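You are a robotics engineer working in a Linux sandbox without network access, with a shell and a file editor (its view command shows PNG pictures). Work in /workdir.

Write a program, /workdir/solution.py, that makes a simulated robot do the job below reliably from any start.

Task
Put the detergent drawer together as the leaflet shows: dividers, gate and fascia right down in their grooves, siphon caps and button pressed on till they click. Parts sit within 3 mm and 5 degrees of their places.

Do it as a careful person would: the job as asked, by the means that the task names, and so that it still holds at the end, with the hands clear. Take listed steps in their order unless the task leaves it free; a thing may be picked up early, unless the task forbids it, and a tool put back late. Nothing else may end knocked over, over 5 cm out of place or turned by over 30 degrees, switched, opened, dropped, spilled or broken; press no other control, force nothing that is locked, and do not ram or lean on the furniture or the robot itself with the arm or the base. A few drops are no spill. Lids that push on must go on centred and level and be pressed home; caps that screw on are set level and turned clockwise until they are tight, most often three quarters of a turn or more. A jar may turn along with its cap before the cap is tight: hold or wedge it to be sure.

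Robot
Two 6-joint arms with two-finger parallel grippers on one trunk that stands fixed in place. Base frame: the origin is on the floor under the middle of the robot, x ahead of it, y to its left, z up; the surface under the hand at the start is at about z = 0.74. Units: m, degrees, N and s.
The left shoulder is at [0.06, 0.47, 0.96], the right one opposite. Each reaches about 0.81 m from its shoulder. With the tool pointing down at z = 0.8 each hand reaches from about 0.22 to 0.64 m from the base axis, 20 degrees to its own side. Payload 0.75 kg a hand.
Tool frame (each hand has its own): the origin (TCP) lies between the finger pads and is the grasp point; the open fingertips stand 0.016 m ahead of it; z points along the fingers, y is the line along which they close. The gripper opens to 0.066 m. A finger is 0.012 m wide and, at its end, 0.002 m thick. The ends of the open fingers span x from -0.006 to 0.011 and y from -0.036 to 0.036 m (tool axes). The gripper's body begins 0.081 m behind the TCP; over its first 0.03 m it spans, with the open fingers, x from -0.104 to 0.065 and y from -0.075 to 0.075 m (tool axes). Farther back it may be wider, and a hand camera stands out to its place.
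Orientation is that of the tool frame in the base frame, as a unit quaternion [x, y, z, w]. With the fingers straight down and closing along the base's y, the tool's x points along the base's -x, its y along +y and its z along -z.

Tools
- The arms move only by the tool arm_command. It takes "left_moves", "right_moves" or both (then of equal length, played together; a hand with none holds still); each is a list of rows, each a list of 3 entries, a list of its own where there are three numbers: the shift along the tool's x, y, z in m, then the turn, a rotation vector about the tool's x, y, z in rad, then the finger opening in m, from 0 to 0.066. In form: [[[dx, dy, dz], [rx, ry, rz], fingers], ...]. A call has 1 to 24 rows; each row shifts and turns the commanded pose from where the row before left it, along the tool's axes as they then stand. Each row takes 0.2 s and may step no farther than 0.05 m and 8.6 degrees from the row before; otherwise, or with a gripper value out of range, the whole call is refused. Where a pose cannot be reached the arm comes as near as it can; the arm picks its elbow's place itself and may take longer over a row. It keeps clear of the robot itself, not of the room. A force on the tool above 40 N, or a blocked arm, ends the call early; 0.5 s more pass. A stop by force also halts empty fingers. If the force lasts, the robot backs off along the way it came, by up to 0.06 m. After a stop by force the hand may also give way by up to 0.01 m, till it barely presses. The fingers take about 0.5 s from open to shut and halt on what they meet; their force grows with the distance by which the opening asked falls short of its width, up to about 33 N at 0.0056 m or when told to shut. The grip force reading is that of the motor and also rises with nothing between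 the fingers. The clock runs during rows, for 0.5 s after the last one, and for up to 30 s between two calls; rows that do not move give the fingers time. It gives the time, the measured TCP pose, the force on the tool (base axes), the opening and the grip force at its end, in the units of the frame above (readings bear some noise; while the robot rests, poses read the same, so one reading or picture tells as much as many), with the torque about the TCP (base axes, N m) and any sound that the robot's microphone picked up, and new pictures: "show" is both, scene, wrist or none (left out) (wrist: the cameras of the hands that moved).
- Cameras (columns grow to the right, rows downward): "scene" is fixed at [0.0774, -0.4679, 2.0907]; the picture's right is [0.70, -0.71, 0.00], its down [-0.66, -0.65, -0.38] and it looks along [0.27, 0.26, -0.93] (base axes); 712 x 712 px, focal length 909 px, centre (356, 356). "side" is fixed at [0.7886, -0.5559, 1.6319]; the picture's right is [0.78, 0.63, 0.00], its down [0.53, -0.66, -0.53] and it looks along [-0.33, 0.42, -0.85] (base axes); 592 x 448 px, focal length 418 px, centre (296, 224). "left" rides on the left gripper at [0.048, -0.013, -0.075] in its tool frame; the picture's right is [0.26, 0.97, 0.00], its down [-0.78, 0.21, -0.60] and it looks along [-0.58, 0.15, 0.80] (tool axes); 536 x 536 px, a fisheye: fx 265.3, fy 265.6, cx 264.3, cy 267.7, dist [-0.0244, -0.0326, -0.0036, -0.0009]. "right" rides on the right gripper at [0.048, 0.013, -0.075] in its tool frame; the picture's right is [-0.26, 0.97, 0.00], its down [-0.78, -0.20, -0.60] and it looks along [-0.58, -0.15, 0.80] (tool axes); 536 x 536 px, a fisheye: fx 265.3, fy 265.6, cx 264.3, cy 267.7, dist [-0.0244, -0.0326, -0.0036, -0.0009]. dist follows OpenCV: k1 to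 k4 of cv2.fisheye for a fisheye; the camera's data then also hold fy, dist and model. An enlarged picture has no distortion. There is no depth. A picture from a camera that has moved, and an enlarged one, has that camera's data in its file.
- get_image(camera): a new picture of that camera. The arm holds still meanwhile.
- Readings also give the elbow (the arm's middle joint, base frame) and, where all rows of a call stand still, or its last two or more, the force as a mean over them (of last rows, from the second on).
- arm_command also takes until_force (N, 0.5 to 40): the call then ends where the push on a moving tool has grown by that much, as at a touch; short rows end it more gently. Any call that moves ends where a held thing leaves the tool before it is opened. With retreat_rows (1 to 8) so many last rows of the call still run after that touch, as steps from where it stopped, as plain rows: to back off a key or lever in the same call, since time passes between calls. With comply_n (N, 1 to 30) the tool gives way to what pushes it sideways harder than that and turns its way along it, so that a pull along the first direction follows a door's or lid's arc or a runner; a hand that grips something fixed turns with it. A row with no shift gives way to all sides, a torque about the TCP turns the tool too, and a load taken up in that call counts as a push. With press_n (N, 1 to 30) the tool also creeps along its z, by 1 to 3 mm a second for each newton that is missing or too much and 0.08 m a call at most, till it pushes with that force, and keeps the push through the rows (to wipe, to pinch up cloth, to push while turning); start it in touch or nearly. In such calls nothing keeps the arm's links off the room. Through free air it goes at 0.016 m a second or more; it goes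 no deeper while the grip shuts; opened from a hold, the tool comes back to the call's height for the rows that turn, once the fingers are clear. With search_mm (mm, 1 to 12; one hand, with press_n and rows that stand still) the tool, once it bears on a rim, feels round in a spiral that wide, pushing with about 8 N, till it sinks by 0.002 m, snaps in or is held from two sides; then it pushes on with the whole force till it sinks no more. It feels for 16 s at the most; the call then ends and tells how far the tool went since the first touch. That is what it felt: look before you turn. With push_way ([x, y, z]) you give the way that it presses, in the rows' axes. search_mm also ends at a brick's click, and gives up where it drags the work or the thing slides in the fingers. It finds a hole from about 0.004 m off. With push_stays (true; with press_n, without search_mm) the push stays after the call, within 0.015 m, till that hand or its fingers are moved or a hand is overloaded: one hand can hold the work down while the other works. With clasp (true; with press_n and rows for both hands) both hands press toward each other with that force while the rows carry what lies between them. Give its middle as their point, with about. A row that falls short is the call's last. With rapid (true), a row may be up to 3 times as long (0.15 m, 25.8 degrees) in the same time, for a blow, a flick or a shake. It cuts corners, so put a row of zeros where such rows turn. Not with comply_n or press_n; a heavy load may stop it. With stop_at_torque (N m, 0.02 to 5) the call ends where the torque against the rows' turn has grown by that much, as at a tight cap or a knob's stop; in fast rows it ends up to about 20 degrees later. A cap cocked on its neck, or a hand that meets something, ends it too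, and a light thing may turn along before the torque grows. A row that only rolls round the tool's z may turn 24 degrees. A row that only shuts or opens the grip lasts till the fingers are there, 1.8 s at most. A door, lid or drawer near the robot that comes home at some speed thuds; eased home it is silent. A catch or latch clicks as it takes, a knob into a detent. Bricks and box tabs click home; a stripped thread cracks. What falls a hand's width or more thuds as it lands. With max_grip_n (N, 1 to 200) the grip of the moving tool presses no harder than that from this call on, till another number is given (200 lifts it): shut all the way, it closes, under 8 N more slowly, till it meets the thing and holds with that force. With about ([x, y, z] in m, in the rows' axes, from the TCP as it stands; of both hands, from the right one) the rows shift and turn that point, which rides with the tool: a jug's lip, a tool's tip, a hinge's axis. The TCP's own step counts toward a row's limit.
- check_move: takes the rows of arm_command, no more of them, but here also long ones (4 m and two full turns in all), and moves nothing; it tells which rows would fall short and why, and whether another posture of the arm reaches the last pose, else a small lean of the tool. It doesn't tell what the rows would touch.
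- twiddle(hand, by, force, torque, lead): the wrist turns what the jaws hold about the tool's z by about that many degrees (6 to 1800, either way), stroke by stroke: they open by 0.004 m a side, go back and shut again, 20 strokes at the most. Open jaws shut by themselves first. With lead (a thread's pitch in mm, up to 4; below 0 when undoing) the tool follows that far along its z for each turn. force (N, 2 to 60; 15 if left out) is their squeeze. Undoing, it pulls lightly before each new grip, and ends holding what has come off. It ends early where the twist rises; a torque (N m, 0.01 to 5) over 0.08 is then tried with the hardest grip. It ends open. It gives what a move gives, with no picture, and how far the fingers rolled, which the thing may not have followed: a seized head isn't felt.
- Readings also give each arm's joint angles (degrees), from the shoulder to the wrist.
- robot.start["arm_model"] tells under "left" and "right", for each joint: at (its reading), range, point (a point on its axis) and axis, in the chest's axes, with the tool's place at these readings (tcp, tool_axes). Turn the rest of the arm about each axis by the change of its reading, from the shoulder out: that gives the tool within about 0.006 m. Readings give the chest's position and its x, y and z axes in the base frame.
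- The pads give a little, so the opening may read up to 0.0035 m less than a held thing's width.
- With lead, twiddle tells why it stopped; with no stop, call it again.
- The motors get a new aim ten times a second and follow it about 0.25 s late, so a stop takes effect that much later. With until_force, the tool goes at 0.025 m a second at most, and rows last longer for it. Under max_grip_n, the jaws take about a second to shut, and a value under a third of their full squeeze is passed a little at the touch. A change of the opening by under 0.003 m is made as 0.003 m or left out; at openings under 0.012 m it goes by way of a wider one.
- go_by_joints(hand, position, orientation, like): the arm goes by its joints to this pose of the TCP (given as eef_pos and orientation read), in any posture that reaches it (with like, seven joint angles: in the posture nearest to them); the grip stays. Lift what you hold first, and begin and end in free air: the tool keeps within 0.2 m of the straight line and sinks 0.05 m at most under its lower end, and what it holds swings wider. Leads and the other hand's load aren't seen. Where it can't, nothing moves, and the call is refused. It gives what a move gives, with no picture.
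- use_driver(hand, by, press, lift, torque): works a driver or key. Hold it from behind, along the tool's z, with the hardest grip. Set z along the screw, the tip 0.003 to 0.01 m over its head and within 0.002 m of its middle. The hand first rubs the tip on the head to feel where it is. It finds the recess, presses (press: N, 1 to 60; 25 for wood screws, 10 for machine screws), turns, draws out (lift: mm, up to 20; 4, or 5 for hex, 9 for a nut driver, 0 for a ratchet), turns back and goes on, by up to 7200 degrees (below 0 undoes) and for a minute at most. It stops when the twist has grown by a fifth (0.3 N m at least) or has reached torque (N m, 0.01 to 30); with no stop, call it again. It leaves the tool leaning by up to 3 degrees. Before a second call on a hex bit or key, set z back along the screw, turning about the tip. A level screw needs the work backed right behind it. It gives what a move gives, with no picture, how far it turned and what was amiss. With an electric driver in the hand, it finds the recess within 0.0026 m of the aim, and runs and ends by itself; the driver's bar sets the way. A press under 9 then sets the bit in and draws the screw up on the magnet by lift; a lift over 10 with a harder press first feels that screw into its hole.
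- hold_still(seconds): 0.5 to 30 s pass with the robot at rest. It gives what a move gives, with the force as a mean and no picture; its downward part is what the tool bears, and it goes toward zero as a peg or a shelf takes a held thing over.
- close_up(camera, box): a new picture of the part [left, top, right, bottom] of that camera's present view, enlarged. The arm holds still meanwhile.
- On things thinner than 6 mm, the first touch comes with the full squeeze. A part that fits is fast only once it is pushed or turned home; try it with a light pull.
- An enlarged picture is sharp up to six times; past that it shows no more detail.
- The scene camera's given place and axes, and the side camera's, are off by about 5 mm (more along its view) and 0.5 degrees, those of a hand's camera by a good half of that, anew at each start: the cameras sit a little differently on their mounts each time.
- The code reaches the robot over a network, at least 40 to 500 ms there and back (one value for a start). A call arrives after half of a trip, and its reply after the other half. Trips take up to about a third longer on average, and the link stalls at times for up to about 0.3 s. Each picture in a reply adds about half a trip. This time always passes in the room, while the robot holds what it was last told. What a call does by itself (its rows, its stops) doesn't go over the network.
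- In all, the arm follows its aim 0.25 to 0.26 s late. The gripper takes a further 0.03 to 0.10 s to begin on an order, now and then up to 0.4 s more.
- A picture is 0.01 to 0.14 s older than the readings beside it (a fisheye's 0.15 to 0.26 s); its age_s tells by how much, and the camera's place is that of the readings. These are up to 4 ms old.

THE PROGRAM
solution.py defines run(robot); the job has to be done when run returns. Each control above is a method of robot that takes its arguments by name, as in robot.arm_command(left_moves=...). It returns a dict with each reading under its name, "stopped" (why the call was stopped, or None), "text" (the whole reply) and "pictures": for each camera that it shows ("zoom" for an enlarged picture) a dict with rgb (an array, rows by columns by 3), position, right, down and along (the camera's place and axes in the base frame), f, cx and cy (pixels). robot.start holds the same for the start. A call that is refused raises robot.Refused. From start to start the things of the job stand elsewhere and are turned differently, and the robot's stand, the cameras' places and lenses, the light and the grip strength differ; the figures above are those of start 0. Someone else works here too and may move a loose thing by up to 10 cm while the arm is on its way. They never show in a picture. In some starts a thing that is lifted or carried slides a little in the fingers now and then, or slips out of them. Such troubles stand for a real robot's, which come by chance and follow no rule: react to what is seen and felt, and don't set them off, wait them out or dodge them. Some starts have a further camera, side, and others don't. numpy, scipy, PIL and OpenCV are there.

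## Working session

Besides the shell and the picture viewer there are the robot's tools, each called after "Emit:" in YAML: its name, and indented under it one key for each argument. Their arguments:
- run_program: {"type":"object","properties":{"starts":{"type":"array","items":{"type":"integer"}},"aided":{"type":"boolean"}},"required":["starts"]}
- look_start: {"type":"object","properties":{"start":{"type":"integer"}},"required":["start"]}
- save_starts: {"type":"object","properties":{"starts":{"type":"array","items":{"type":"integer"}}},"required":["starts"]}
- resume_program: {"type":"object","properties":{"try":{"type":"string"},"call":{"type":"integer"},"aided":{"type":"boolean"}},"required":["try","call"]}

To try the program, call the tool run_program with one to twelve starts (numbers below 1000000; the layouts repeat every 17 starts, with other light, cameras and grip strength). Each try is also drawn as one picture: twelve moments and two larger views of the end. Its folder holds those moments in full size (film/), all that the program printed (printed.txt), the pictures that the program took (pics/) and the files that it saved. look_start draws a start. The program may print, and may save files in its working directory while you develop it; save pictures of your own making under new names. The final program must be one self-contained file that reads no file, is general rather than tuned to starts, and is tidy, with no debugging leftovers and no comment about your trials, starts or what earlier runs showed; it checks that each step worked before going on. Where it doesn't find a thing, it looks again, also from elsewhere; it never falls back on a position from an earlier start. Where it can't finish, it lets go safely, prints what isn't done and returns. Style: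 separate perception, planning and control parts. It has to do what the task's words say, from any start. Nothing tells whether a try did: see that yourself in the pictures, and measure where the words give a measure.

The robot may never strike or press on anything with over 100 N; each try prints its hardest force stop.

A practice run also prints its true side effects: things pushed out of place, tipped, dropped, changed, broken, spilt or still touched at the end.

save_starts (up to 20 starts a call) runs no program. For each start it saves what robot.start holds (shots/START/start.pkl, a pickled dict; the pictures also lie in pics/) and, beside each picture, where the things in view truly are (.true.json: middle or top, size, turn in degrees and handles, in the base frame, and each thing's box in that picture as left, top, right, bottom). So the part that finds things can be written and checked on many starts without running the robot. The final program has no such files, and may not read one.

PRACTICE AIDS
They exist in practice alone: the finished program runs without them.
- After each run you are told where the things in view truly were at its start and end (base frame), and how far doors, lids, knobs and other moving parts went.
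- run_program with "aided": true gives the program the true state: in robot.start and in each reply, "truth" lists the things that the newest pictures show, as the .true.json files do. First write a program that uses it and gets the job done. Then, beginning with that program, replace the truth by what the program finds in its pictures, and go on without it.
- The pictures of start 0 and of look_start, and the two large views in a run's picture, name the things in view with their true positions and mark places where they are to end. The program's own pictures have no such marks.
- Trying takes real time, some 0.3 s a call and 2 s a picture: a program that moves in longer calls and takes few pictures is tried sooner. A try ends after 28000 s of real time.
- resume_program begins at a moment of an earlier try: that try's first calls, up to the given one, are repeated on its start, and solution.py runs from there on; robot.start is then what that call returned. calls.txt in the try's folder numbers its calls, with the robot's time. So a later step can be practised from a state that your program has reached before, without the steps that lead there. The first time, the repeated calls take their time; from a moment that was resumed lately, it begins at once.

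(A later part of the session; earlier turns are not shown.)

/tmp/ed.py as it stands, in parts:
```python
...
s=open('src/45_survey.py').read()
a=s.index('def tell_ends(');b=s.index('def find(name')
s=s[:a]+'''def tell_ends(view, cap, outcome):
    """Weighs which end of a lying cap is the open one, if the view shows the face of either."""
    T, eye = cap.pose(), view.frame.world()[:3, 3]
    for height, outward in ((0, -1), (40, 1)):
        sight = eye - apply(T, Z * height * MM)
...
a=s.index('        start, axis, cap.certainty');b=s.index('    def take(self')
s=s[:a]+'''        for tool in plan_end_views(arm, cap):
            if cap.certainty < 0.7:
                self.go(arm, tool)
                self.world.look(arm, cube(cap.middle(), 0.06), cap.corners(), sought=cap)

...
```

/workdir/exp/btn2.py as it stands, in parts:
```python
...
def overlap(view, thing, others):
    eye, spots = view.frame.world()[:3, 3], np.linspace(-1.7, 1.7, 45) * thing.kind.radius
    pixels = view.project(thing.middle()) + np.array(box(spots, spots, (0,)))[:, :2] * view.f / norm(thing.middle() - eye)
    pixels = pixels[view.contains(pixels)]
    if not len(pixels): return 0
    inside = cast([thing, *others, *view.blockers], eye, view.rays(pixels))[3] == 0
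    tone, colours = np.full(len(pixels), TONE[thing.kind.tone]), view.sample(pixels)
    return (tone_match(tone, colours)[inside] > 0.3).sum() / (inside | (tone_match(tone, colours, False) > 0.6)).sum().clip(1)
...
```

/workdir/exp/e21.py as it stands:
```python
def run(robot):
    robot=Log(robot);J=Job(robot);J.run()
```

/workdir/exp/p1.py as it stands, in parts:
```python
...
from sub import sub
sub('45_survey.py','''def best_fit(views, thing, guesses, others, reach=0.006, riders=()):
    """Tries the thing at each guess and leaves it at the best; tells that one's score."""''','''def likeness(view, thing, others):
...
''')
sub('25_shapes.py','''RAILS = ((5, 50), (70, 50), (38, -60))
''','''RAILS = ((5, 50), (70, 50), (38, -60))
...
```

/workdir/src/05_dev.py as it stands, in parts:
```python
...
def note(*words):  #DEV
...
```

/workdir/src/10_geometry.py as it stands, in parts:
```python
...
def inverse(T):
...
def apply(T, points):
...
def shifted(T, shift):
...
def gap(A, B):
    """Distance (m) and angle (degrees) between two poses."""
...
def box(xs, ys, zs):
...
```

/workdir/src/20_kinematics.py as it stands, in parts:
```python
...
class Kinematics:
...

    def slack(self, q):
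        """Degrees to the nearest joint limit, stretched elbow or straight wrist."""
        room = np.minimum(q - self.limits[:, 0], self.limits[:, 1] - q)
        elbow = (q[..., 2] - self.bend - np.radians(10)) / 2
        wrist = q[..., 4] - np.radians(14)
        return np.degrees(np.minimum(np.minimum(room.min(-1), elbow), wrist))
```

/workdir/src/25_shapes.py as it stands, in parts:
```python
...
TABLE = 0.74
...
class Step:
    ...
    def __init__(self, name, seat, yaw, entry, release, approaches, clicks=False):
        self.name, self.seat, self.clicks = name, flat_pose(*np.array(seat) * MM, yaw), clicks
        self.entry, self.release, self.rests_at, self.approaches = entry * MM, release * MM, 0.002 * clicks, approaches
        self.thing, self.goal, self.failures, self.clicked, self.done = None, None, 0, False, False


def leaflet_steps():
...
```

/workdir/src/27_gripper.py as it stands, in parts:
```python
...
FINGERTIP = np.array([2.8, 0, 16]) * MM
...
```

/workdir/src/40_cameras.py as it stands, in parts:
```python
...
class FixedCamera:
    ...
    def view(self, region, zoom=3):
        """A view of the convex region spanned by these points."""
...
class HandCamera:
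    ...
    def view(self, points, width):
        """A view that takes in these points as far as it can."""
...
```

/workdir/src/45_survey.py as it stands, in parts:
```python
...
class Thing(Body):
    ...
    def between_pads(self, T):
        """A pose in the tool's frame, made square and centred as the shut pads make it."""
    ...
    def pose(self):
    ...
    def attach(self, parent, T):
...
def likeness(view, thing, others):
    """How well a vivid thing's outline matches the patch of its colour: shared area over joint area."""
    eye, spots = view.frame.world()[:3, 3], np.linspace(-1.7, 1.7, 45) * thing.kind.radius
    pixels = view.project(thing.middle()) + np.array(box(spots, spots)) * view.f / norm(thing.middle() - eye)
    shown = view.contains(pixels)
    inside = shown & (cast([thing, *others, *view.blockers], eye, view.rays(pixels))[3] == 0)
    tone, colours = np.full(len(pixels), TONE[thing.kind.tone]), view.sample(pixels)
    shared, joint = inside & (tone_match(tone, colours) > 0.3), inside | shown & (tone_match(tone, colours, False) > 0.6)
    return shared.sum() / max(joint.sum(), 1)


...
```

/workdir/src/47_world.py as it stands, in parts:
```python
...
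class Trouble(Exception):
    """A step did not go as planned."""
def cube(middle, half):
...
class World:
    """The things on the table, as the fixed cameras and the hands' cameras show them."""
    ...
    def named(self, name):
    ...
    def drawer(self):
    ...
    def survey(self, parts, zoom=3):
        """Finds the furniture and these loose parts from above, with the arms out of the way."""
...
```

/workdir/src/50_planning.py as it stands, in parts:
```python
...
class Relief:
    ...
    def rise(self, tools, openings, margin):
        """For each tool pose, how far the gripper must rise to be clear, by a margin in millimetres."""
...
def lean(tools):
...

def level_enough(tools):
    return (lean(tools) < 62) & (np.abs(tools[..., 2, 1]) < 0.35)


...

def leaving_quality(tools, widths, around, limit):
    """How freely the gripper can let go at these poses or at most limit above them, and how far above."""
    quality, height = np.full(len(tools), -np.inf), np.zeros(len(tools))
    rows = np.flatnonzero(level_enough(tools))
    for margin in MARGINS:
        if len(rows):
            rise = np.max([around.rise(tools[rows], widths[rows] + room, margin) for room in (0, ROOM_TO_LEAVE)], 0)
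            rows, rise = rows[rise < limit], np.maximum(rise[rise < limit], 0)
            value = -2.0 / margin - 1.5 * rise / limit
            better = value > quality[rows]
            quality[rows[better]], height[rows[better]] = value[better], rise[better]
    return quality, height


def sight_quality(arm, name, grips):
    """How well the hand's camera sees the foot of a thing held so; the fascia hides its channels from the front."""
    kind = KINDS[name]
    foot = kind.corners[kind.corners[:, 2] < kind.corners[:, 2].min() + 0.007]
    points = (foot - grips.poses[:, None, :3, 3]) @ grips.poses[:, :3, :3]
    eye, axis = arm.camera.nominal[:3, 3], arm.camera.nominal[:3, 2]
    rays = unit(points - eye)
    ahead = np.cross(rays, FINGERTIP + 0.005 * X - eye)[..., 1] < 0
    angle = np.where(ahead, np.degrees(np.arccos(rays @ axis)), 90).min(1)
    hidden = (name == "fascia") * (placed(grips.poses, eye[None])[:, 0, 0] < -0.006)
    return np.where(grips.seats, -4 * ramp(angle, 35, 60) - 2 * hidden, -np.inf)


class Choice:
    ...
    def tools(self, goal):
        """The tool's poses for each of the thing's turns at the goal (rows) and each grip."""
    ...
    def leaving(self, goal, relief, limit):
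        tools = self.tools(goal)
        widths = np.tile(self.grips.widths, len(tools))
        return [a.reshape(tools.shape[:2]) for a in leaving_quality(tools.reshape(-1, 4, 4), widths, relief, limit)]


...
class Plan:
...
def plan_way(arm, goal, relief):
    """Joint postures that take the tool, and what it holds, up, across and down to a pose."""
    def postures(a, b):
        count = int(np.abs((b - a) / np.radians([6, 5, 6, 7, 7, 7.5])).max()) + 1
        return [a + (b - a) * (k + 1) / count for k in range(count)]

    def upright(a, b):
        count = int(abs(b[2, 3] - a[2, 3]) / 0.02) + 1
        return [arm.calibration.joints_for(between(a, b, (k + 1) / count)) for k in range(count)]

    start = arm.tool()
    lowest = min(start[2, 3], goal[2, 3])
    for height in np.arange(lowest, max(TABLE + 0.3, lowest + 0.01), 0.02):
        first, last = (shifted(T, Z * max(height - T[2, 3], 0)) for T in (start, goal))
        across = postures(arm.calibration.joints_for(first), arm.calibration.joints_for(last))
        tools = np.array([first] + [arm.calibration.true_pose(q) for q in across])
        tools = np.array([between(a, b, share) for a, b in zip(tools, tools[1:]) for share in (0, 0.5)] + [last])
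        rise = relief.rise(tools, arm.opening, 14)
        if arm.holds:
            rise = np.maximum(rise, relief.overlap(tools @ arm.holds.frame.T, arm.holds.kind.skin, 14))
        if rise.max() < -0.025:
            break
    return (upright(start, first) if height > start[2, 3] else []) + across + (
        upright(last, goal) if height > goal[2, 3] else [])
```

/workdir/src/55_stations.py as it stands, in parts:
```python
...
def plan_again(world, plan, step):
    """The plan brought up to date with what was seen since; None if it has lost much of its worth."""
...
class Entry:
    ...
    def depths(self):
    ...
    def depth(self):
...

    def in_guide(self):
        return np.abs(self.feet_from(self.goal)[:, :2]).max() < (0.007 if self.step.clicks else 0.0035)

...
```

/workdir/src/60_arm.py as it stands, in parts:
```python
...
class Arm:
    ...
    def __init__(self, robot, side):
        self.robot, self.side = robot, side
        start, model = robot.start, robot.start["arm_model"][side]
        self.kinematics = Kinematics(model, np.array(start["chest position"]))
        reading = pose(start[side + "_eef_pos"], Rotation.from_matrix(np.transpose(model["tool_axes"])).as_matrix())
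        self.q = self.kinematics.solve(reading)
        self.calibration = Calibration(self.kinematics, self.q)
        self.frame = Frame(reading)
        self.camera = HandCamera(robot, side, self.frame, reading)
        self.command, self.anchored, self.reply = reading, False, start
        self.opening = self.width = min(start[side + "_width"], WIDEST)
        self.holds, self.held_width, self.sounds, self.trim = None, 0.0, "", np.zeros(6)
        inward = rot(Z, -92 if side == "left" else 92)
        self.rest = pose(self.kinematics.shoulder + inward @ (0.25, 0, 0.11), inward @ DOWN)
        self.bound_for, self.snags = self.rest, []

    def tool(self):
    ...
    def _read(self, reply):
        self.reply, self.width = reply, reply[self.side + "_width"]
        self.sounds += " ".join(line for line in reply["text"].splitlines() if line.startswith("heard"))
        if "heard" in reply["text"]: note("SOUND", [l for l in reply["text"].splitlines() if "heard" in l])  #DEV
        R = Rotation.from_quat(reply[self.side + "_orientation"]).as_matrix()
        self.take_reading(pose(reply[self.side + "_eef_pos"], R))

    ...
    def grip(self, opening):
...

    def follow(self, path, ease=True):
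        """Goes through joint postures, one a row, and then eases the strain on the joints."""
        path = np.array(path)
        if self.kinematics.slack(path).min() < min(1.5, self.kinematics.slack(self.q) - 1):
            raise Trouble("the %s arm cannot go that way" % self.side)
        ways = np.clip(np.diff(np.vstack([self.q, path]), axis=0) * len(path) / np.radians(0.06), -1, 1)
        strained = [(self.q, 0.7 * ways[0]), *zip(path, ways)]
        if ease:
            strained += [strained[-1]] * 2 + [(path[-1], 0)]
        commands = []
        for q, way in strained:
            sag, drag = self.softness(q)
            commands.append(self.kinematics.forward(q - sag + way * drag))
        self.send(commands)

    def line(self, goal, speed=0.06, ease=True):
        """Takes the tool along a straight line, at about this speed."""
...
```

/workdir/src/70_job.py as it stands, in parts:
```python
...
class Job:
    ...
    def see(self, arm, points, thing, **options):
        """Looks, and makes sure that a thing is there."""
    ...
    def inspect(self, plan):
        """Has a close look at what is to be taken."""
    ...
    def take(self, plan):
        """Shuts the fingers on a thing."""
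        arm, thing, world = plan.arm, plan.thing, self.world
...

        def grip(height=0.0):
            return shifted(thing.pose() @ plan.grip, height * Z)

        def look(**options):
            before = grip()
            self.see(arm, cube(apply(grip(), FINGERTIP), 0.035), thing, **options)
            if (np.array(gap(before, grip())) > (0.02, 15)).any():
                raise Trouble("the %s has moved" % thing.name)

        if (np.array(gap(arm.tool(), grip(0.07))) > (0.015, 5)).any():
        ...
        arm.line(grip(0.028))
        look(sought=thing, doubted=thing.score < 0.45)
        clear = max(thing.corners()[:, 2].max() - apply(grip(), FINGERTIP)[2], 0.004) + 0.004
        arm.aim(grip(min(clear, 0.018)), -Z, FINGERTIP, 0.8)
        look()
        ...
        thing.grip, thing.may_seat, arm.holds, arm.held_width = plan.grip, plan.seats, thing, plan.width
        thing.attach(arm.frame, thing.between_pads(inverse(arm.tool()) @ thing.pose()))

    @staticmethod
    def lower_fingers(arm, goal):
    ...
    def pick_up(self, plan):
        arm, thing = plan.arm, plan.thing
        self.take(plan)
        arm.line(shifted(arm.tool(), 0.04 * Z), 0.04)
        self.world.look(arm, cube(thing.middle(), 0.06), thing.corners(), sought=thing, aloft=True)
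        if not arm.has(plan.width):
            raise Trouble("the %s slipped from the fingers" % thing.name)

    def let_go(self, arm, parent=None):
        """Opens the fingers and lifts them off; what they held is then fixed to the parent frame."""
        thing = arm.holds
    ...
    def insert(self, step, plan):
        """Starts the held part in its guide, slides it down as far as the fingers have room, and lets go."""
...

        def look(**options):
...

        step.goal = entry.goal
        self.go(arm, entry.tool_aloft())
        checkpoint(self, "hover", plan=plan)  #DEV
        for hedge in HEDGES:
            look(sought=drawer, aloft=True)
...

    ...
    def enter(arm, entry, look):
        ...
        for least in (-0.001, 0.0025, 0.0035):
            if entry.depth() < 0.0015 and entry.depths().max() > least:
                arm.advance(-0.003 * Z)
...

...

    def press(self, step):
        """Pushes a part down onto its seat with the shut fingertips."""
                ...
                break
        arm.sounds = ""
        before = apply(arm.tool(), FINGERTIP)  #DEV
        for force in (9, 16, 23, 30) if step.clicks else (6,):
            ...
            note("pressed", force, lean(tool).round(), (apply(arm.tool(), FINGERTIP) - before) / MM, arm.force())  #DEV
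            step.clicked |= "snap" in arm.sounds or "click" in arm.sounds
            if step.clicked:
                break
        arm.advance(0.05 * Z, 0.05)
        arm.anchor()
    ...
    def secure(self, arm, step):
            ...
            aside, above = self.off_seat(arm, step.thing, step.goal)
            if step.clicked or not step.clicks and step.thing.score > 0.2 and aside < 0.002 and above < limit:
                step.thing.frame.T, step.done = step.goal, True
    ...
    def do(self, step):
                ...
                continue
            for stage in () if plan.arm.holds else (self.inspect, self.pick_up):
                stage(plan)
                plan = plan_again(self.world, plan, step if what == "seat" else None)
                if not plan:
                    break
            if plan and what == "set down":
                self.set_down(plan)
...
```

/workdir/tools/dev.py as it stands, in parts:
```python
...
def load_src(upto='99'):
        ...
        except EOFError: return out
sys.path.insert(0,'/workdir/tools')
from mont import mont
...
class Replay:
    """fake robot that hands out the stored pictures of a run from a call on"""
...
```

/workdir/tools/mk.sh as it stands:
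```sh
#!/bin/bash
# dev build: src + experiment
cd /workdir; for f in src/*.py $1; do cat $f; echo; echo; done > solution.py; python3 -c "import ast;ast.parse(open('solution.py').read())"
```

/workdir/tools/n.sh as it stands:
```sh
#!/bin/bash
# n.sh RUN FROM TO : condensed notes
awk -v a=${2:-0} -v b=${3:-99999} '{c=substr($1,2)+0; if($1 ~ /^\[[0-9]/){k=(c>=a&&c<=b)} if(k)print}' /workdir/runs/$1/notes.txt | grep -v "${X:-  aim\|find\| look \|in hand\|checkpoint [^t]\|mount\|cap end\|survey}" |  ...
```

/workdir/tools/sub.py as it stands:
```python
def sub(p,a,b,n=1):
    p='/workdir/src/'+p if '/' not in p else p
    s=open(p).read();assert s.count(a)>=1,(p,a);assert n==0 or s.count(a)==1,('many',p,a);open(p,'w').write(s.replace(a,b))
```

```bash
cd /workdir && cat > exp/p2.py <<'E'
import sys;sys.path.insert(0,'/workdir/tools')
from sub import sub
sub('45_survey.py','np.array(box(spots, spots)) * view.f','np.array(box(spots, spots, (0,)))[:, :2] * view.f')
sub('20_kinematics.py','''    def slack(self, q):
        """Degrees to the nearest joint limit, stretched elbow or straight wrist."""''','''    def slack(self, q, straightest=14):
        """Degrees to the nearest joint limit, stretched elbow or straight wrist."""''')
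sub('20_kinematics.py','np.radians(14)','np.radians(straightest)')
sub('60_arm.py','''        if self.kinematics.slack(path).min() < min(1.5, self.kinematics.slack(self.q) - 1):
            raise Trouble("the %s arm cannot go that way" % self.side)''','''        if not self.can_follow(path):
            raise Trouble("the %s arm cannot go that way" % self.side)''')
sub('60_arm.py','''    def follow(self, path, ease=True):''','''    def can_follow(self, path):
        return self.kinematics.slack(np.array(path), 9).min() >= min(1.5, self.kinematics.slack(self.q, 9) - 1)

    def follow(self, path, ease=True):''')
sub('50_planning.py','''    start = arm.tool()
    lowest = min(start[2, 3], goal[2, 3])
    for height in''','''    start, best = arm.tool(), (-np.inf, None)
    lowest = min(start[2, 3], goal[2, 3])
    for height in''')
sub('50_planning.py','''        if rise.max() < -0.025:
            break
    return (upright(start, first) if height > start[2, 3] else []) + across + (
        upright(last, goal) if height > goal[2, 3] else [])''','''        way = upright(start, first) * int(height > start[2, 3]) + across + upright(last, goal) * int(height > goal[2, 3])
        clearance = -rise.max() if rise.max() < 0.5 else height - TABLE - 0.5
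        best = max(best, (clearance - 10 * (not arm.can_follow(way)), way), key=lambda offer: offer[0])
        if best[0] > 0.025:
            break
    return best[1]''')
sub('50_planning.py','''def level_enough(tools):
    return (lean(tools) < 62) &''','''def level_enough(tools, most=62):
    return (lean(tools) < most) &''')
sub('50_planning.py','''def leaving_quality(tools, widths, around, limit):''','''def leaving_quality(tools, widths, around, limit, most_lean=62):''')
sub('50_planning.py','''    quality, height = np.full(len(tools), -np.inf), np.zeros(len(tools))
    rows = np.flatnonzero(level_enough(tools))''','''    quality, height = np.full(len(tools), -np.inf), np.zeros(len(tools))
    rows = np.flatnonzero(level_enough(tools, most_lean))''')
sub('50_planning.py','''        return [a.reshape(tools.shape[:2]) for a in leaving_quality(tools.reshape(-1, 4, 4), widths, relief, limit)]''',
'''        found = leaving_quality(tools.reshape(-1, 4, 4), widths, relief, limit, 78 if self.thing.held else 62)
        return [values.reshape(tools.shape[:2]) for values in found]''')
sub('50_planning.py','- 2 * hidden','- 6 * hidden')
sub('70_job.py','''        """Shuts the fingers on a thing."""''','''        """Shuts the fingers on a thing, unless a last look shows that it lies otherwise; tells whether it did."""''')
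sub('70_job.py','''            before = grip()
            self.see(arm, cube(apply(grip(), FINGERTIP), 0.035), thing, **options)
            if (np.array(gap(before, grip())) > (0.02, 15)).any():
                raise Trouble("the %s has moved" % thing.name)
''','''            self.see(arm, cube(apply(grip(), FINGERTIP), 0.035), thing, **options)
''')
sub('70_job.py','''        look(sought=thing, doubted=thing.score < 0.45)
''','''        expected = grip()
        look(sought=thing, doubted=thing.score < 0.45 or thing.name == "button")
        if (np.array(gap(expected, grip())) > (0.02, 15)).any():
            note("lies otherwise", gap(expected, grip()))  #DEV
            arm.line(shifted(expected, 0.07 * Z))
            return False
''')
sub('70_job.py','''        thing.attach(arm.frame, thing.between_pads(inverse(arm.tool()) @ thing.pose()))
''','''        thing.attach(arm.frame, thing.between_pads(inverse(arm.tool()) @ thing.pose()))
        return True
''')
sub('70_job.py','''        self.take(plan)
        arm.line(shifted(arm.tool(), 0.04 * Z), 0.04)''','''        if not self.take(plan):
            return False
        arm.line(shifted(arm.tool(), 0.04 * Z), 0.04)''')
sub('70_job.py','''            raise Trouble("the %s slipped from the fingers" % thing.name)

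    def let_go''','''            raise Trouble("the %s slipped from the fingers" % thing.name)
        return True

    def let_go''')
sub('70_job.py','''        self.take(plan)
        start = drawer.pose()''','''        if not self.take(plan):
            return
        start = drawer.pose()''')
sub('70_job.py','''            for stage in () if plan.arm.holds else (self.inspect, self.pick_up):
                stage(plan)
                plan = plan_again(self.world, plan, step if what == "seat" else None)
                if not plan:
                    break
''','''            if not plan.arm.holds:
                self.inspect(plan)
                aim = step if what == "seat" else None
                plan = plan_again(self.world, plan, aim)
                plan = plan and self.pick_up(plan) and plan_again(self.world, plan, aim)
''')
sub('70_job.py','''            if entry.depth() < 0.0015 and entry.depths().max() > least:''','''            if entry.depth() < 0.0015 and entry.depths().max() > least and not entry.tips_over():''')
sub('55_stations.py','''    def in_guide(self):''','''    def tips_over(self):
        """Whether the high corner hangs while the low one goes on, so that the part turns between the pads."""
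        return np.subtract(*self.depths()) > np.ptp(apply(self.mouth, self.feet)[:, 2]) + 0.0015

    def in_guide(self):''')
E
python3 exp/p2.py; cat > exp/sv2.py <<'E'
import sys,time;sys.path.insert(0,'tools')
from dev import *
G=load_src();globals().update(G)
for run in sys.argv[1:]:
    r=Replay(run,0);w=World(r);t=time.time()
    try: w.survey([s.name for s in leaflet_steps()])
    except Exception as e: print(run,e);continue
    b=w.named('button');last=None
    for f in sorted(glob.glob(run+'/look*.pkl')):
        d=pickle.load(open(f,'rb'))
        B=[t for t in d['things'] if t[0]=='button' and not t[2] and not t[3]]
        if B and norm(B[0][1][:3,3]-d['tool'][:3,3])<0.11: last=B[0][1];break
    print(run[5:],len(w.things),round(time.time()-t),b and (round(b[0].score,2),b[0].pose()[2,:3].round(1)),last is not None and b and (last[2,:3].round(1),np.round(min((gap(b[0].pose()@tw,last)[::-1] for tw in b[0].kind.twins)),3)))
E
python3 exp/sv2.py runs/035_start1{,0,1,2,3,4,5,6} runs/035_start4 runs/034_start{2,3,7,9} runs/032_start0 runs/033_start8 runs/031_start5 runs/031_start6 2>&1 | sed 's/np.float64//g; s/array//g'
```

```text
035_start1 13 11 ((0.6), ([-0. ,  1. , -0.2])) (([-0. ,  1. , -0.2]), ([2.04, 0.  ]))
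035_start10 13 10 ((0.52), ([-1., -0.,  0.])) (([-1.,  0., -0.]), ([1.9, 0. ]))
035_start11 13 11 ((0.5), ([-1. , -0.1,  0.2])) (([-1., -0.,  0.]), ([9.24, 0.  ]))
035_start12 13 12 ((0.51), ([-1. , -0.1,  0.2])) (([-1.,  0.,  0.]), ([8.31, 0.  ]))
035_start13 13 11 ((0.59), ([-1., -0.,  0.])) (([-1., -0.,  0.]), ([1.14, 0.  ]))
035_start14 13 10 ((0.66), ([-1., -0., -0.])) (([-1.,  0., -0.]), ([3.19, 0.  ]))
035_start15 13 10 ((0.59), ([-1.,  0.,  0.])) (([-1., -0.,  0.]), ([2.76, 0.  ]))
035_start16 13 11 ((0.53), ([-1. , -0. ,  0.2])) (([-0.1, -0. ,  1. ]), ([82.16,  0.02]))
035_start4 13 10 ((0.55), ([-1.,  0.,  0.])) (([-1. ,  0. , -0.1]), ([5.72, 0.  ]))
034_start2 13 10 ((0.52), ([-1., -0., -0.])) (([-1. , -0. ,  0.1]), ([3.62, 0.  ]))
034_start3 13 11 ((0.54), ([-1., -0.,  0.])) (([-1.,  0., -0.]), ([4.38, 0.  ]))
034_start7 13 10 ((0.48), ([-1., -0., -0.])) (([-1., -0., -0.]), ([1.65, 0.  ]))
034_start9 13 11 ((0.55), ([-1. , -0. ,  0.2])) (([-1. , -0.1,  0. ]), ([8.37, 0.  ]))
Traceback (most recent call last):
  File "/workdir/exp/sv2.py", line 5, in <module>
    r=Replay(run,0);w=World(r);t=time.time()
                      ~~~~~^^^
  File "/workdir/src/47_world.py", line 22, in __init__
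    self.camera = FixedCamera(robot, "scene")
                  ~~~~~~~~~~~^^^^^^^^^^^^^^^^
  File "/workdir/src/40_cameras.py", line 15, in __init__
    self.frame = Frame(camera_pose(robot.start["pictures"][name]), spread=(4, 4, 9, 0.4, 0.4, 0.1))
                                   ~~~~~~~~~~~~~~~~~~~~~~~^^^^^^
KeyError: 'scene'
```

```bash
cd /workdir && python3 - <<'E'
import sys;sys.path.insert(0,'/workdir/tools')
from sub import sub
sub('50_planning.py','''        clearance = -rise.max() if rise.max() < 0.5 else height - TABLE - 0.5
        best = max(best, (clearance - 10 * (not arm.can_follow(way)), way), key=lambda offer: offer[0])''','''        best = max(best, (-rise.max() - 10 * (not arm.can_follow(way)), way), key=lambda offer: offer[0])''')
E
cat runs/03[45]_start*/notes.txt | grep "off seat" | sed 's/.*off seat //; s/ \[.*//' | python3 -c "
import sys,collections
d=collections.defaultdict(list)
for l in sys.stdin:
    *n,s=l.split();d[' '.join(n)].append(float(s))
for k,v in d.items(): print(k,len(v),sorted(v)[:22] if k!='button' else sorted(v)[15:50])
"; grep -h "pressed\|SOUND" runs/035_start{1,4,10,11,12,13,14,15}/notes.txt | grep -v "pressed 6" | cut -d' ' -f3- | cut -c1-70 | head -60 | paste - - 
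```

```text
long divider 19 [0.4, 0.4, 0.42, 0.46, 0.48, 0.49, 0.5, 0.52, 0.52, 0.53, 0.54, 0.54, 0.55, 0.56, 0.57, 0.57, 0.57, 0.63, 0.66]
short divider 31 [0.38, 0.38, 0.4, 0.41, 0.43, 0.44, 0.44, 0.45, 0.45, 0.48, 0.49, 0.49, 0.5, 0.5, 0.51, 0.51, 0.51, 0.51, 0.51, 0.51, 0.52, 0.52]
gate 19 [0.25, 0.27, 0.27, 0.34, 0.36, 0.38, 0.39, 0.4, 0.41, 0.42, 0.44, 0.45, 0.45, 0.46, 0.46, 0.48, 0.49, 0.5, 0.51]
cap 87 [0.21, 0.22, 0.24, 0.28, 0.28, 0.28, 0.3, 0.3, 0.3, 0.31, 0.31, 0.32, 0.32, 0.32, 0.33, 0.33, 0.33, 0.33, 0.33, 0.33, 0.34, 0.34]
cover 20 [0.68, 0.7, 0.72, 0.74, 0.74, 0.74, 0.74, 0.75, 0.75, 0.76, 0.76, 0.77, 0.78, 0.78, 0.79, 0.79, 0.81, 0.82, 0.84, 0.85]
button 66 [0.05, 0.06, 0.06, 0.07, 0.07, 0.11, 0.11, 0.12, 0.18, 0.19, 0.2, 0.21, 0.23, 0.24, 0.26, 0.27, 0.31, 0.32, 0.33, 0.34, 0.36, 0.37, 0.37, 0.37, 0.37, 0.38, 0.38, 0.39, 0.41, 0.42, 0.44, 0.44, 0.44, 0.46, 0.46]
fascia 29 [0.67, 0.7, 0.7, 0.71, 0.71, 0.74, 0.74, 0.76, 0.76, 0.78, 0.78, 0.79, 0.79, 0.8, 0.81, 0.81, 0.81, 0.83, 0.83, 0.83, 0.83, 0.84]
SOUND ['heard: snap']	pressed 9 6.0 [ 1.31  1.71 -4.68] [-1.41 -1.97  9.2 ]
SOUND ['heard: snap']	pressed 9 0.0 [ 1.32  1.23 -4.67] [-0.07 -0.59 10.44]
SOUND ['heard: snap']	pressed 9 0.0 [ 1.87  0.94 -5.8 ] [-0.67 -0.83 10.3 ]
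SOUND ['heard: snap']	pressed 9 6.0 [ 1.06  2.07 -7.16] [-1.1  -0.87  9.11]
SOUND ['heard: snap']	pressed 9 0.0 [ 0.96  2.2  -6.39] [-0.62 -0.67  9.74]
SOUND ['heard: snap']	pressed 9 0.0 [ 1.7   2.25 -5.69] [-0.86 -1.48  9.84]
SOUND ['heard: snap']	pressed 9 6.0 [ 1.64 -1.96 -5.06] [-0.92  1.35  9.38]
SOUND ['heard: snap']	pressed 9 0.0 [ 1.15  1.63 -6.08] [-0.73 -0.64 10.15]
SOUND ['heard: snap']	pressed 9 0.0 [ 1.54  2.25 -6.21] [ 0.08 -0.05 10.51]
SOUND ['heard: snap']	pressed 9 6.0 [ 2.63  3.58 -6.37] [-0.64 -0.67  8.85]
SOUND ['heard: snap']	pressed 9 0.0 [ 1.05  1.76 -5.43] [-0.2  -0.66  9.74]
SOUND ['heard: snap']	pressed 9 0.0 [ 0.94  0.74 -5.17] [-2.13 -1.84 10.22]
SOUND ['heard: snap']	pressed 9 6.0 [ 1.92  2.85 -5.68] [-2.09 -2.44  9.12]
SOUND ['heard: snap']	pressed 9 0.0 [ 0.68  1.71 -6.07] [-0.71 -1.26  9.9 ]
SOUND ['heard: snap']	pressed 9 0.0 [ 0.98  1.1  -3.97] [-1.28 -1.54 10.53]
SOUND ['heard: snap']	pressed 9 0.0 [ 1.66  2.19 -8.02] [0.65 1.01 9.3 ]
SOUND ['heard: snap']	pressed 9 0.0 [ 0.79  1.74 -6.09] [-1.1  -1.08  9.84]
SOUND ['heard: snap']	pressed 9 0.0 [ 0.98  1.75 -6.09] [-0.67 -0.74 10.03]
SOUND ['heard: snap']	pressed 9 0.0 [ 1.94  1.36 -3.73] [-0.64 -0.56  9.7 ]
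SOUND ['heard: snap']	pressed 9 12.0 [ 2.54  2.41 -4.73] [-0.77 -0.96  9.03]
SOUND ['heard: snap']	pressed 9 0.0 [ 2.27  0.96 -5.22] [-1.32 -1.    9.51]
SOUND ['heard: snap']	pressed 9 6.0 [ 1.24  1.6  -4.39] [-0.48 -0.6   9.65]
SOUND ['heard: snap']	pressed 9 6.0 [ 0.44  0.62 -5.1 ] [-3.41 -2.03  9.67]
SOUND ['heard: snap']	pressed 9 0.0 [ 1.85  1.31 -6.06] [-1.02 -0.78 10.1 ]
```

```bash
cd /workdir && cat > exp/p3.py <<'E'
import sys;sys.path.insert(0,'/workdir/tools')
from sub import sub
sub('60_arm.py','''self.holds, self.held_width, self.sounds, self.trim = None, 0.0, "", np.zeros(6)''','''self.holds, self.held_width, self.heard_click, self.trim = None, 0.0, False, np.zeros(6)''')
sub('60_arm.py','''        self.sounds += " ".join(line for line in reply["text"].splitlines() if line.startswith("heard"))
''','''        self.heard_click |= any(line.startswith("heard") and ("snap" in line or "click" in line)
                                for line in reply["text"].splitlines())
''')
sub('70_job.py','''        arm.sounds = ""
''','')
sub('70_job.py','''            step.clicked |= "snap" in arm.sounds or "click" in arm.sounds
            if step.clicked:
                break
''','''            if self.clicked():
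                break
''')
sub('70_job.py','''            if step.clicked or not step.clicks and step.thing.score > 0.2 and aside < 0.002 and above < limit:''',
'''            if self.clicked() if step.clicks else step.thing.score > 0.2 and aside < 0.002 and above < limit:''')
sub('70_job.py','''    def press(self, step):''','''    def clicked(self):
        return any(arm.heard_click for arm in self.arms)

    def press(self, step):''')
sub('70_job.py','''        step.goal = entry.goal
''','''        step.goal = entry.goal
        for each in self.arms:
            each.heard_click = False
''')
sub('25_shapes.py','''self.thing, self.goal, self.failures, self.clicked, self.done = None, None, 0, False, False''','''self.thing, self.goal, self.failures, self.done = None, None, 0, False''')
E
python3 exp/p3.py && tools/mk.sh exp/e21.py; rm -rf runs/02* runs/01* runs/00*; df -h . | tail -1; du -sh runs
```

```text
/dev/vda        252G  7.9G   74G  10% /
5.8G	runs
```

Emit:
run_program:
  starts: [40,49,50,34,39,42,36,37]

```text
start 40: the program ran to its end; ended at 230 s after 156 calls; force stops 0; side effects: none; picture: runs/036_start40/film.png
truly, at the start (base frame, m): detergent drawer middle [0.455, -0.014, 0.764], turned -157.0 degrees; long divider middle [0.522, -0.376, 0.771], turned 84.0 degrees; short divider middle [0.533, 0.214, 0.771], turned -90.0 degrees; short divider middle [0.533, 0.149, 0.771], turned -90.0 degrees; liquid gate middle [0.423, 0.182, 0.776], turned -90.0 degrees; softener cover middle [0.472, -0.315, 0.759], turned -100.0 degrees; drawer fascia middle [0.508, 0.248, 0.784], turned 95.0 degrees; siphon cap middle [0.376, -0.264, 0.757], turned -16.0 degrees; siphon cap middle [0.4, -0.333, 0.757], turned -97.0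 degrees; release button middle [0.382, -0.403, 0.757], turned -134.0 degrees; divider board middle [0.483, 0.219, 0.75], turned -90.0 degrees
truly, at the end (base frame, m): detergent drawer middle [0.452, -0.011, 0.764], turned -156.0 degrees; long divider middle [0.451, -0.011, 0.766], turned -156.0 degrees; short divider middle [0.533, 0.214, 0.771], turned -90.0 degrees; short divider middle [0.496, -0.022, 0.766], turned -156.0 degrees; liquid gate middle [0.423, 0.182, 0.776], turned -90.0 degrees; softener cover middle [0.472, -0.315, 0.759], turned -100.0 degrees; drawer fascia middle [0.508, 0.248, 0.784], turned 95.0 degrees; siphon cap middle [0.377, -0.263, 0.757], turned 50.0 degrees; siphon cap middle [0.402, -0.333, 0.757], turned -17.0 degrees; release button middle [0.382, -0.403, 0.757], turned -150.0 degrees
there is no way to get the short divider to its place
there is no way to get the short divider to its place
there is no way to get the short divider to its place
there is no way to get the short divider to its place
there is no way to get the short divider to its place
Not done: short divider, gate, cap, cap, cover, button, fascia

start 49: the program ran to its end; ended at 1048 s after 524 calls; force stops 0; side effects: none; picture: runs/036_start49/film.png
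truly, at the start (base frame, m): detergent drawer middle [0.479, -0.132, 0.764], turned 39.0 degrees; long divider middle [0.552, -0.422, 0.771], turned -91.0 degrees; short divider middle [0.53, 0.155, 0.771], turned -93.0 degrees; short divider middle [0.527, 0.09, 0.771], turned -93.0 degrees; liquid gate middle [0.419, 0.127, 0.776], turned -93.0 degrees; softener cover middle [0.476, -0.445, 0.759], turned 91.0 degrees; drawer fascia middle [0.467, 0.273, 0.784], turned 68.0 degrees; siphon cap middle [0.359, -0.31, 0.757], turned 107.0 degrees; siphon cap middle [0.357, -0.404, 0.757], turned 38.0 degrees; release button middle [0.354, -0.495, 0.757], turned 47.0 degrees; divider board middle [0.481, 0.162, 0.75], turned -93.0 degrees; siphon board middle [0.449, -0.401, 0.751], turned -87.0 degrees
truly, at the end (base frame, m): detergent drawer middle [0.462, -0.099, 0.764], turned -3.0 degrees; long divider middle [0.462, -0.099, 0.766], turned -3.0 degrees; short divider middle [0.427, -0.069, 0.766], turned 177.0 degrees; short divider middle [0.501, -0.073, 0.766], turned 177.0 degrees; liquid gate middle [0.45, -0.127, 0.771], turned 178.0 degrees; softener cover middle [0.501, -0.073, 0.792], turned 177.0 degrees; drawer fascia middle [0.336, -0.095, 0.775], turned 177.0 degrees; siphon cap middle [0.538, -0.074, 0.766], turned 17.0 degrees; siphon cap middle [0.464, -0.071, 0.766], turned -85.0 degrees; release button middle [0.559, -0.131, 0.785], turned -3.0 degrees
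The drawer is put together.

start 50: the program ran to its end; ended at 1043 s after 531 calls; force stops 1, the hardest at 40 N; side effects: none; picture: runs/036_start50/film.png
truly, at the start (base frame, m): detergent drawer middle [0.448, -0.152, 0.764], turned 139.0 degrees; long divider middle [0.52, -0.438, 0.771], turned -90.0 degrees; short divider middle [0.504, 0.108, 0.771], turned -94.0 degrees; short divider middle [0.499, 0.044, 0.771], turned -94.0 degrees; liquid gate middle [0.392, 0.084, 0.776], turned -94.0 degrees; softener cover middle [0.44, -0.438, 0.759], turned -90.0 degrees; drawer fascia middle [0.457, 0.213, 0.784], turned 96.0 degrees; siphon cap middle [0.303, -0.318, 0.748], turned -167.0 degrees; siphon cap middle [0.335, -0.431, 0.757], turned 164.0 degrees; release button middle [0.339, -0.551, 0.757], turned 83.0 degrees; siphon board middle [0.435, -0.438, 0.751], turned -90.0 degrees; drawer leaflet middle [0.716, -0.246, 0.873], turned -84.0 degrees; divider board middle [0.455, 0.117, 0.75], turned -94.0 degrees
truly, at the end (base frame, m): detergent drawer middle [0.391, -0.146, 0.764], turned -48.0 degrees; long divider middle [0.391, -0.146, 0.766], turned -48.0 degrees; short divider middle [0.388, -0.101, 0.766], turned 132.0 degrees; short divider middle [0.437, -0.156, 0.766], turned 132.0 degrees; liquid gate middle [0.363, -0.158, 0.771], turned 132.0 degrees; softener cover middle [0.438, -0.156, 0.792], turned 132.0 degrees; drawer fascia middle [0.457, 0.212, 0.784], turned 97.0 degrees; siphon cap middle [0.413, -0.128, 0.766], turned 109.0 degrees; siphon cap middle [0.462, -0.183, 0.766], turned -137.0 degrees; release button middle [0.368, -0.244, 0.748], turned 135.0 degrees
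the right arm was stopped: stopped in row 7 (right hand): the force on the tool passed its limit at 40 N (the readings are from after the stop); the commanded pose is now the measured one
there is no way to get the button to its place
there is no way to get the button to its place
there is no way to get the button to its place
there is no way to get the button to its place
there is no way to get the button to its place
Not done: button, fascia

start 34: the program ran to its end; ended at 813 s after 474 calls; force stops 0; side effects: none; picture: runs/036_start34/film.png
truly, at the start (base frame, m): detergent drawer middle [0.49, -0.169, 0.764], turned 8.0 degrees; long divider middle [0.589, -0.429, 0.771], turned -89.0 degrees; short divider middle [0.52, 0.149, 0.771], turned -93.0 degrees; short divider middle [0.517, 0.084, 0.771], turned -93.0 degrees; liquid gate middle [0.408, 0.121, 0.776], turned -93.0 degrees; softener cover middle [0.509, -0.43, 0.759], turned -89.0 degrees; drawer fascia middle [0.473, 0.219, 0.784], turned -93.0 degrees; siphon cap middle [0.454, -0.34, 0.757], turned 35.0 degrees; siphon cap middle [0.428, -0.386, 0.757], turned -33.0 degrees; release button middle [0.367, -0.494, 0.748], turned -157.0 degrees; divider board middle [0.47, 0.156, 0.75], turned -93.0 degrees; siphon board middle [0.504, -0.43, 0.751], turned -89.0 degrees; drawer leaflet middle [0.742, -0.03, 0.873], turned -88.0 degrees
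truly, at the end (base frame, m): detergent drawer middle [0.43, -0.116, 0.764], turned -83.0 degrees; long divider middle [0.43, -0.116, 0.766], turned -83.0 degrees; short divider middle [0.453, -0.077, 0.766], turned 97.0 degrees; short divider middle [0.462, -0.15, 0.766], turned 97.0 degrees; liquid gate middle [0.4, -0.109, 0.771], turned 96.0 degrees; softener cover middle [0.462, -0.151, 0.792], turned -83.0 degrees; drawer fascia middle [0.415, 0.001, 0.775], turned -83.0 degrees; siphon cap middle [0.466, -0.187, 0.766], turned -101.0 degrees; siphon cap middle [0.457, -0.113, 0.766], turned -167.0 degrees; release button middle [0.414, -0.217, 0.785], turned -83.0 degrees
The drawer is put together.

start 39: the program ran to its end; ended at 1180 s after 688 calls; force stops 0; side effects: none; picture: runs/036_start39/film.png
truly, at the start (base frame, m): detergent drawer middle [0.503, -0.089, 0.764], turned -156.0 degrees; long divider middle [0.603, -0.345, 0.771], turned -77.0 degrees; short divider middle [0.591, 0.164, 0.771], turned -84.0 degrees; short divider middle [0.598, 0.099, 0.771], turned -84.0 degrees; liquid gate middle [0.485, 0.119, 0.776], turned -84.0 degrees; softener cover middle [0.555, -0.44, 0.759], turned 91.0 degrees; drawer fascia middle [0.467, 0.327, 0.749], turned -99.0 degrees; siphon cap middle [0.401, -0.344, 0.757], turned 22.0 degrees; siphon cap middle [0.431, -0.419, 0.757], turned 25.0 degrees; release button middle [0.478, -0.517, 0.748], turned 4.0 degrees; divider board middle [0.541, 0.163, 0.75], turned -84.0 degrees; siphon board middle [0.52, -0.363, 0.751], turned -77.0 degrees
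truly, at the end (base frame, m): detergent drawer middle [0.53, -0.054, 0.764], turned 0.0 degrees; long divider middle [0.53, -0.054, 0.766], turned 0.0 degrees; short divider middle [0.494, -0.026, 0.766], turned -180.0 degrees; short divider middle [0.568, -0.026, 0.766], turned -179.0 degrees; liquid gate middle [0.52, -0.082, 0.771], turned 0.0 degrees; softener cover middle [0.568, -0.025, 0.792], turned -179.0 degrees; drawer fascia middle [0.412, -0.055, 0.775], turned 0.0 degrees; siphon cap middle [0.531, -0.026, 0.766], turned -98.0 degrees; siphon cap middle [0.605, -0.025, 0.766], turned -3.0 degrees; release button middle [0.629, -0.081, 0.785], turned 0.0 degrees
the left arm was stopped: stopped in row 6 (left hand): the held thing left the tool; the commanded pose is now the measured one
The drawer is put together.

start 42: the program ran to its end; ended at 765 s after 444 calls; force stops 0; side effects: none; picture: runs/036_start42/film.png
truly, at the start (base frame, m): detergent drawer middle [0.449, -0.004, 0.764], turned -99.0 degrees; long divider middle [0.477, -0.29, 0.771], turned -88.0 degrees; short divider middle [0.42, 0.249, 0.771], turned -89.0 degrees; short divider middle [0.421, 0.184, 0.771], turned -89.0 degrees; liquid gate middle [0.31, 0.215, 0.776], turned -89.0 degrees; softener cover middle [0.393, -0.221, 0.759], turned 90.0 degrees; drawer fascia middle [0.369, 0.316, 0.784], turned -89.0 degrees; siphon cap middle [0.295, -0.18, 0.757], turned -47.0 degrees; siphon cap middle [0.296, -0.282, 0.757], turned 143.0 degrees; release button middle [0.404, -0.403, 0.757], turned -68.0 degrees; divider board middle [0.37, 0.254, 0.75], turned -89.0 degrees; siphon board middle [0.392, -0.293, 0.751], turned -88.0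 degrees; drawer leaflet middle [0.679, 0.007, 0.873], turned -92.0 degrees
truly, at the end (base frame, m): detergent drawer middle [0.309, -0.013, 0.764], turned -92.0 degrees; long divider middle [0.308, -0.013, 0.766], turned -92.0 degrees; short divider middle [0.338, 0.022, 0.766], turned 88.0 degrees; short divider middle [0.335, -0.052, 0.766], turned 89.0 degrees; liquid gate middle [0.281, -0.002, 0.771], turned -92.0 degrees; softener cover middle [0.335, -0.053, 0.792], turned -92.0 degrees; drawer fascia middle [0.312, 0.105, 0.775], turned -92.0 degrees; siphon cap middle [0.337, -0.015, 0.766], turned -69.0 degrees; siphon cap middle [0.334, -0.089, 0.766], turned -106.0 degrees; release button middle [0.277, -0.111, 0.785], turned -92.0 degrees
The drawer is put together.

start 36: the program ran to its end; ended at 1008 s after 534 calls; force stops 0; side effects: none; picture: runs/036_start36/film.png
truly, at the start (base frame, m): detergent drawer middle [0.501, -0.12, 0.764], turned -17.0 degrees; long divider middle [0.59, -0.431, 0.771], turned -93.0 degrees; short divider middle [0.519, 0.165, 0.771], turned -95.0 degrees; short divider middle [0.513, 0.101, 0.771], turned -95.0 degrees; liquid gate middle [0.406, 0.143, 0.776], turned -95.0 degrees; softener cover middle [0.528, -0.367, 0.759], turned -92.0 degrees; drawer fascia middle [0.511, 0.263, 0.784], turned -96.0 degrees; siphon cap middle [0.389, -0.355, 0.757], turned -49.0 degrees; siphon cap middle [0.303, -0.442, 0.748], turned 12.0 degrees; release button middle [0.401, -0.491, 0.757], turned -175.0 degrees; divider board middle [0.47, 0.175, 0.75], turned -95.0 degrees
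truly, at the end (base frame, m): detergent drawer middle [0.463, -0.04, 0.764], turned 2.0 degrees; long divider middle [0.462, -0.041, 0.766], turned 2.0 degrees; short divider middle [0.499, -0.011, 0.766], turned 1.0 degrees; short divider middle [0.425, -0.014, 0.766], turned 2.0 degrees; liquid gate middle [0.453, -0.069, 0.771], turned -178.0 degrees; softener cover middle [0.499, -0.011, 0.792], turned 2.0 degrees; drawer fascia middle [0.345, -0.045, 0.775], turned 2.0 degrees; siphon cap middle [0.537, -0.01, 0.766], turned 103.0 degrees; siphon cap middle [0.463, -0.012, 0.766], turned -138.0 degrees; release button middle [0.563, -0.065, 0.785], turned 2.0 degrees
the left arm cannot go that way
The drawer is put together.

start 37: the program ran to its end; ended at 1164 s after 556 calls; force stops 0; side effects: none; picture: runs/036_start37/film.png
truly, at the start (base frame, m): detergent drawer middle [0.459, -0.142, 0.764], turned 178.0 degrees; long divider middle [0.556, -0.439, 0.771], turned -91.0 degrees; short divider middle [0.535, 0.117, 0.771], turned -90.0 degrees; short divider middle [0.535, 0.052, 0.771], turned -90.0 degrees; liquid gate middle [0.425, 0.084, 0.776], turned -90.0 degrees; softener cover middle [0.476, -0.437, 0.759], turned -91.0 degrees; drawer fascia middle [0.556, 0.274, 0.775], turned 97.0 degrees; siphon cap middle [0.356, -0.342, 0.757], turned -94.0 degrees; siphon cap middle [0.366, -0.424, 0.757], turned -126.0 degrees; release button middle [0.446, -0.557, 0.757], turned -63.0 degrees; divider board middle [0.485, 0.122, 0.75], turned -90.0 degrees
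truly, at the end (base frame, m): detergent drawer middle [0.456, -0.088, 0.764], turned -4.0 degrees; long divider middle [0.456, -0.088, 0.766], turned -4.0 degrees; short divider middle [0.422, -0.058, 0.766], turned 176.0 degrees; short divider middle [0.496, -0.062, 0.766], turned 176.0 degrees; liquid gate middle [0.444, -0.115, 0.771], turned 176.0 degrees; softener cover middle [0.496, -0.062, 0.792], turned 176.0 degrees; drawer fascia middle [0.339, -0.08, 0.775], turned -4.0 degrees; siphon cap middle [0.533, -0.065, 0.766], turned -102.0 degrees; siphon cap middle [0.459, -0.06, 0.766], turned -173.0 degrees; release button middle [0.553, -0.122, 0.785], turned 176.0 degrees
the right arm was stopped: out of reach
the right arm was stopped: out of reach
The drawer is put together.
```

```bash
cd /workdir && tools/n.sh 036_start40 0 130 | grep -v "rel " ; echo; grep "survey" runs/036_start40/notes.txt | sed 's/np.float64//g' | cut -c1-400 | head -3; tools/n.sh 036_start50 380 500 | grep -v "rel "
```

```text
[19 17s] next long divider -1.3 -1.3 best -1.0
[22 38s] take long divider right -1.44 lean 23.0 [19.27 0. 40.4 ] 0.003 0.013
[32 55s] gripped [-1.26 -0.1 -0.4 ] 0.001
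[44 74s] down 0.000
[49 83s] off seat long divider 0.44 [-0.03 0.04 1.42] 1.686
[49 83s] next short divider -3.7 -3.6 best -1.3
[54 97s] take short divider left -3.55 lean 30.0 [ 5.92 -0. 39.66] 0.003 0.013
[61 108s] gripped [0.13 0.19 0.2 ] 0.001
[94 156s] down 0.001
[99 164s] off seat short divider 0.52 [-0.13 0.04 1.58] 1.631
[99 164s] next short divider None -inf best -inf
[99 164s] TROUBLE there is no way to get the short divider to its place
[99 164s] checkpoint trouble
[109 179s] next short divider None -inf best -inf
[109 179s] TROUBLE there is no way to get the short divider to its place
[109 179s] checkpoint trouble
[122 179s] next short divider None -inf best -inf
[122 179s] TROUBLE there is no way to get the short divider to its place
[122 179s] checkpoint trouble

[19 17s] survey [('drawer', (0.56)), ('siphon board', (0.5)), ('divider board', (0.47)), ('leaflet', (0.44)), ('cover', (0.82)), ('gate', (0.59)), ('cap', (0.77)), ('cap', (0.73)), ('button', (0.57)), ('long divider', (0.84)), ('fascia', (0.59)), ('short divider', (0.76)), ('short divider', (0.58))]
[19 17s] checkpoint surveyed
[109 179s] survey [('drawer', (0.77)), ('long divider', (0.38)), ('short divider', (0.52)), ('siphon board', (0.71)), ('divider board', (0.63)), ('leaflet', (0.43)), ('cover', (0.82)), ('gate', (0.6)), ('cap', (0.81)), ('cap', (0.73)), ('button', (0.55)), ('fascia', (0.59)), ('short divider', (0.76))]
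[382 773s] take cover right -1.93 lean 30.0 [-8.17 0. 24.56] 0.005 0.013
[391 795s] gripped [0.79 0.25 0.18] 0.005
[405 825s] down 0.000
[410 833s] off seat cover 0.77 [0.32 0.36 0.29] 1.052
[410 833s] next button None -inf best -inf
[414 845s] take button right -1.31 lean 15.0 [-11.5 0. 17.2] 0.022 0.013
[422 864s] gripped [-0.3 -0.29 -0.6 ] 0.021
[425 867s] set down at [ 0.36 -0.24 0.75] [-1. 0. 0.]
[434 885s] next button -5.1 -5.3 best -2.6
[437 896s] slide to [ 0.41 -0.14] -41.127 6
[437 896s] take drawer right -4.42 lean 0.0 [-72.2 -56.5 46. ] 0.003 0.013
[444 909s] gripped [ 0.24 -0.03 0.21] 0.002
[449 919s] slid to [ 0.41 -0.14] -39.661
[449 919s] next button None -inf best -10.7
[452 926s] slide to [ 0.39 -0.15] -49.661 2
[452 926s] take drawer right -4.52 lean 0.0 [-72.2 -56.5 46. ] 0.003 0.013
[459 940s] gripped [ 0.16 -0.04 -0.11] 0.002
[464 947s] slid to [ 0.4 -0.15] -48.037
[464 947s] next button None -inf best -inf
[464 947s] TROUBLE there is no way to get the button to its place
[464 947s] checkpoint trouble
[476 961s] next button None -inf best -inf
[476 961s] TROUBLE there is no way to get the button to its place
[476 961s] checkpoint trouble
[490 961s] next button None -inf best -inf
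[490 961s] TROUBLE there is no way to get the button to its place
[490 961s] checkpoint trouble
```

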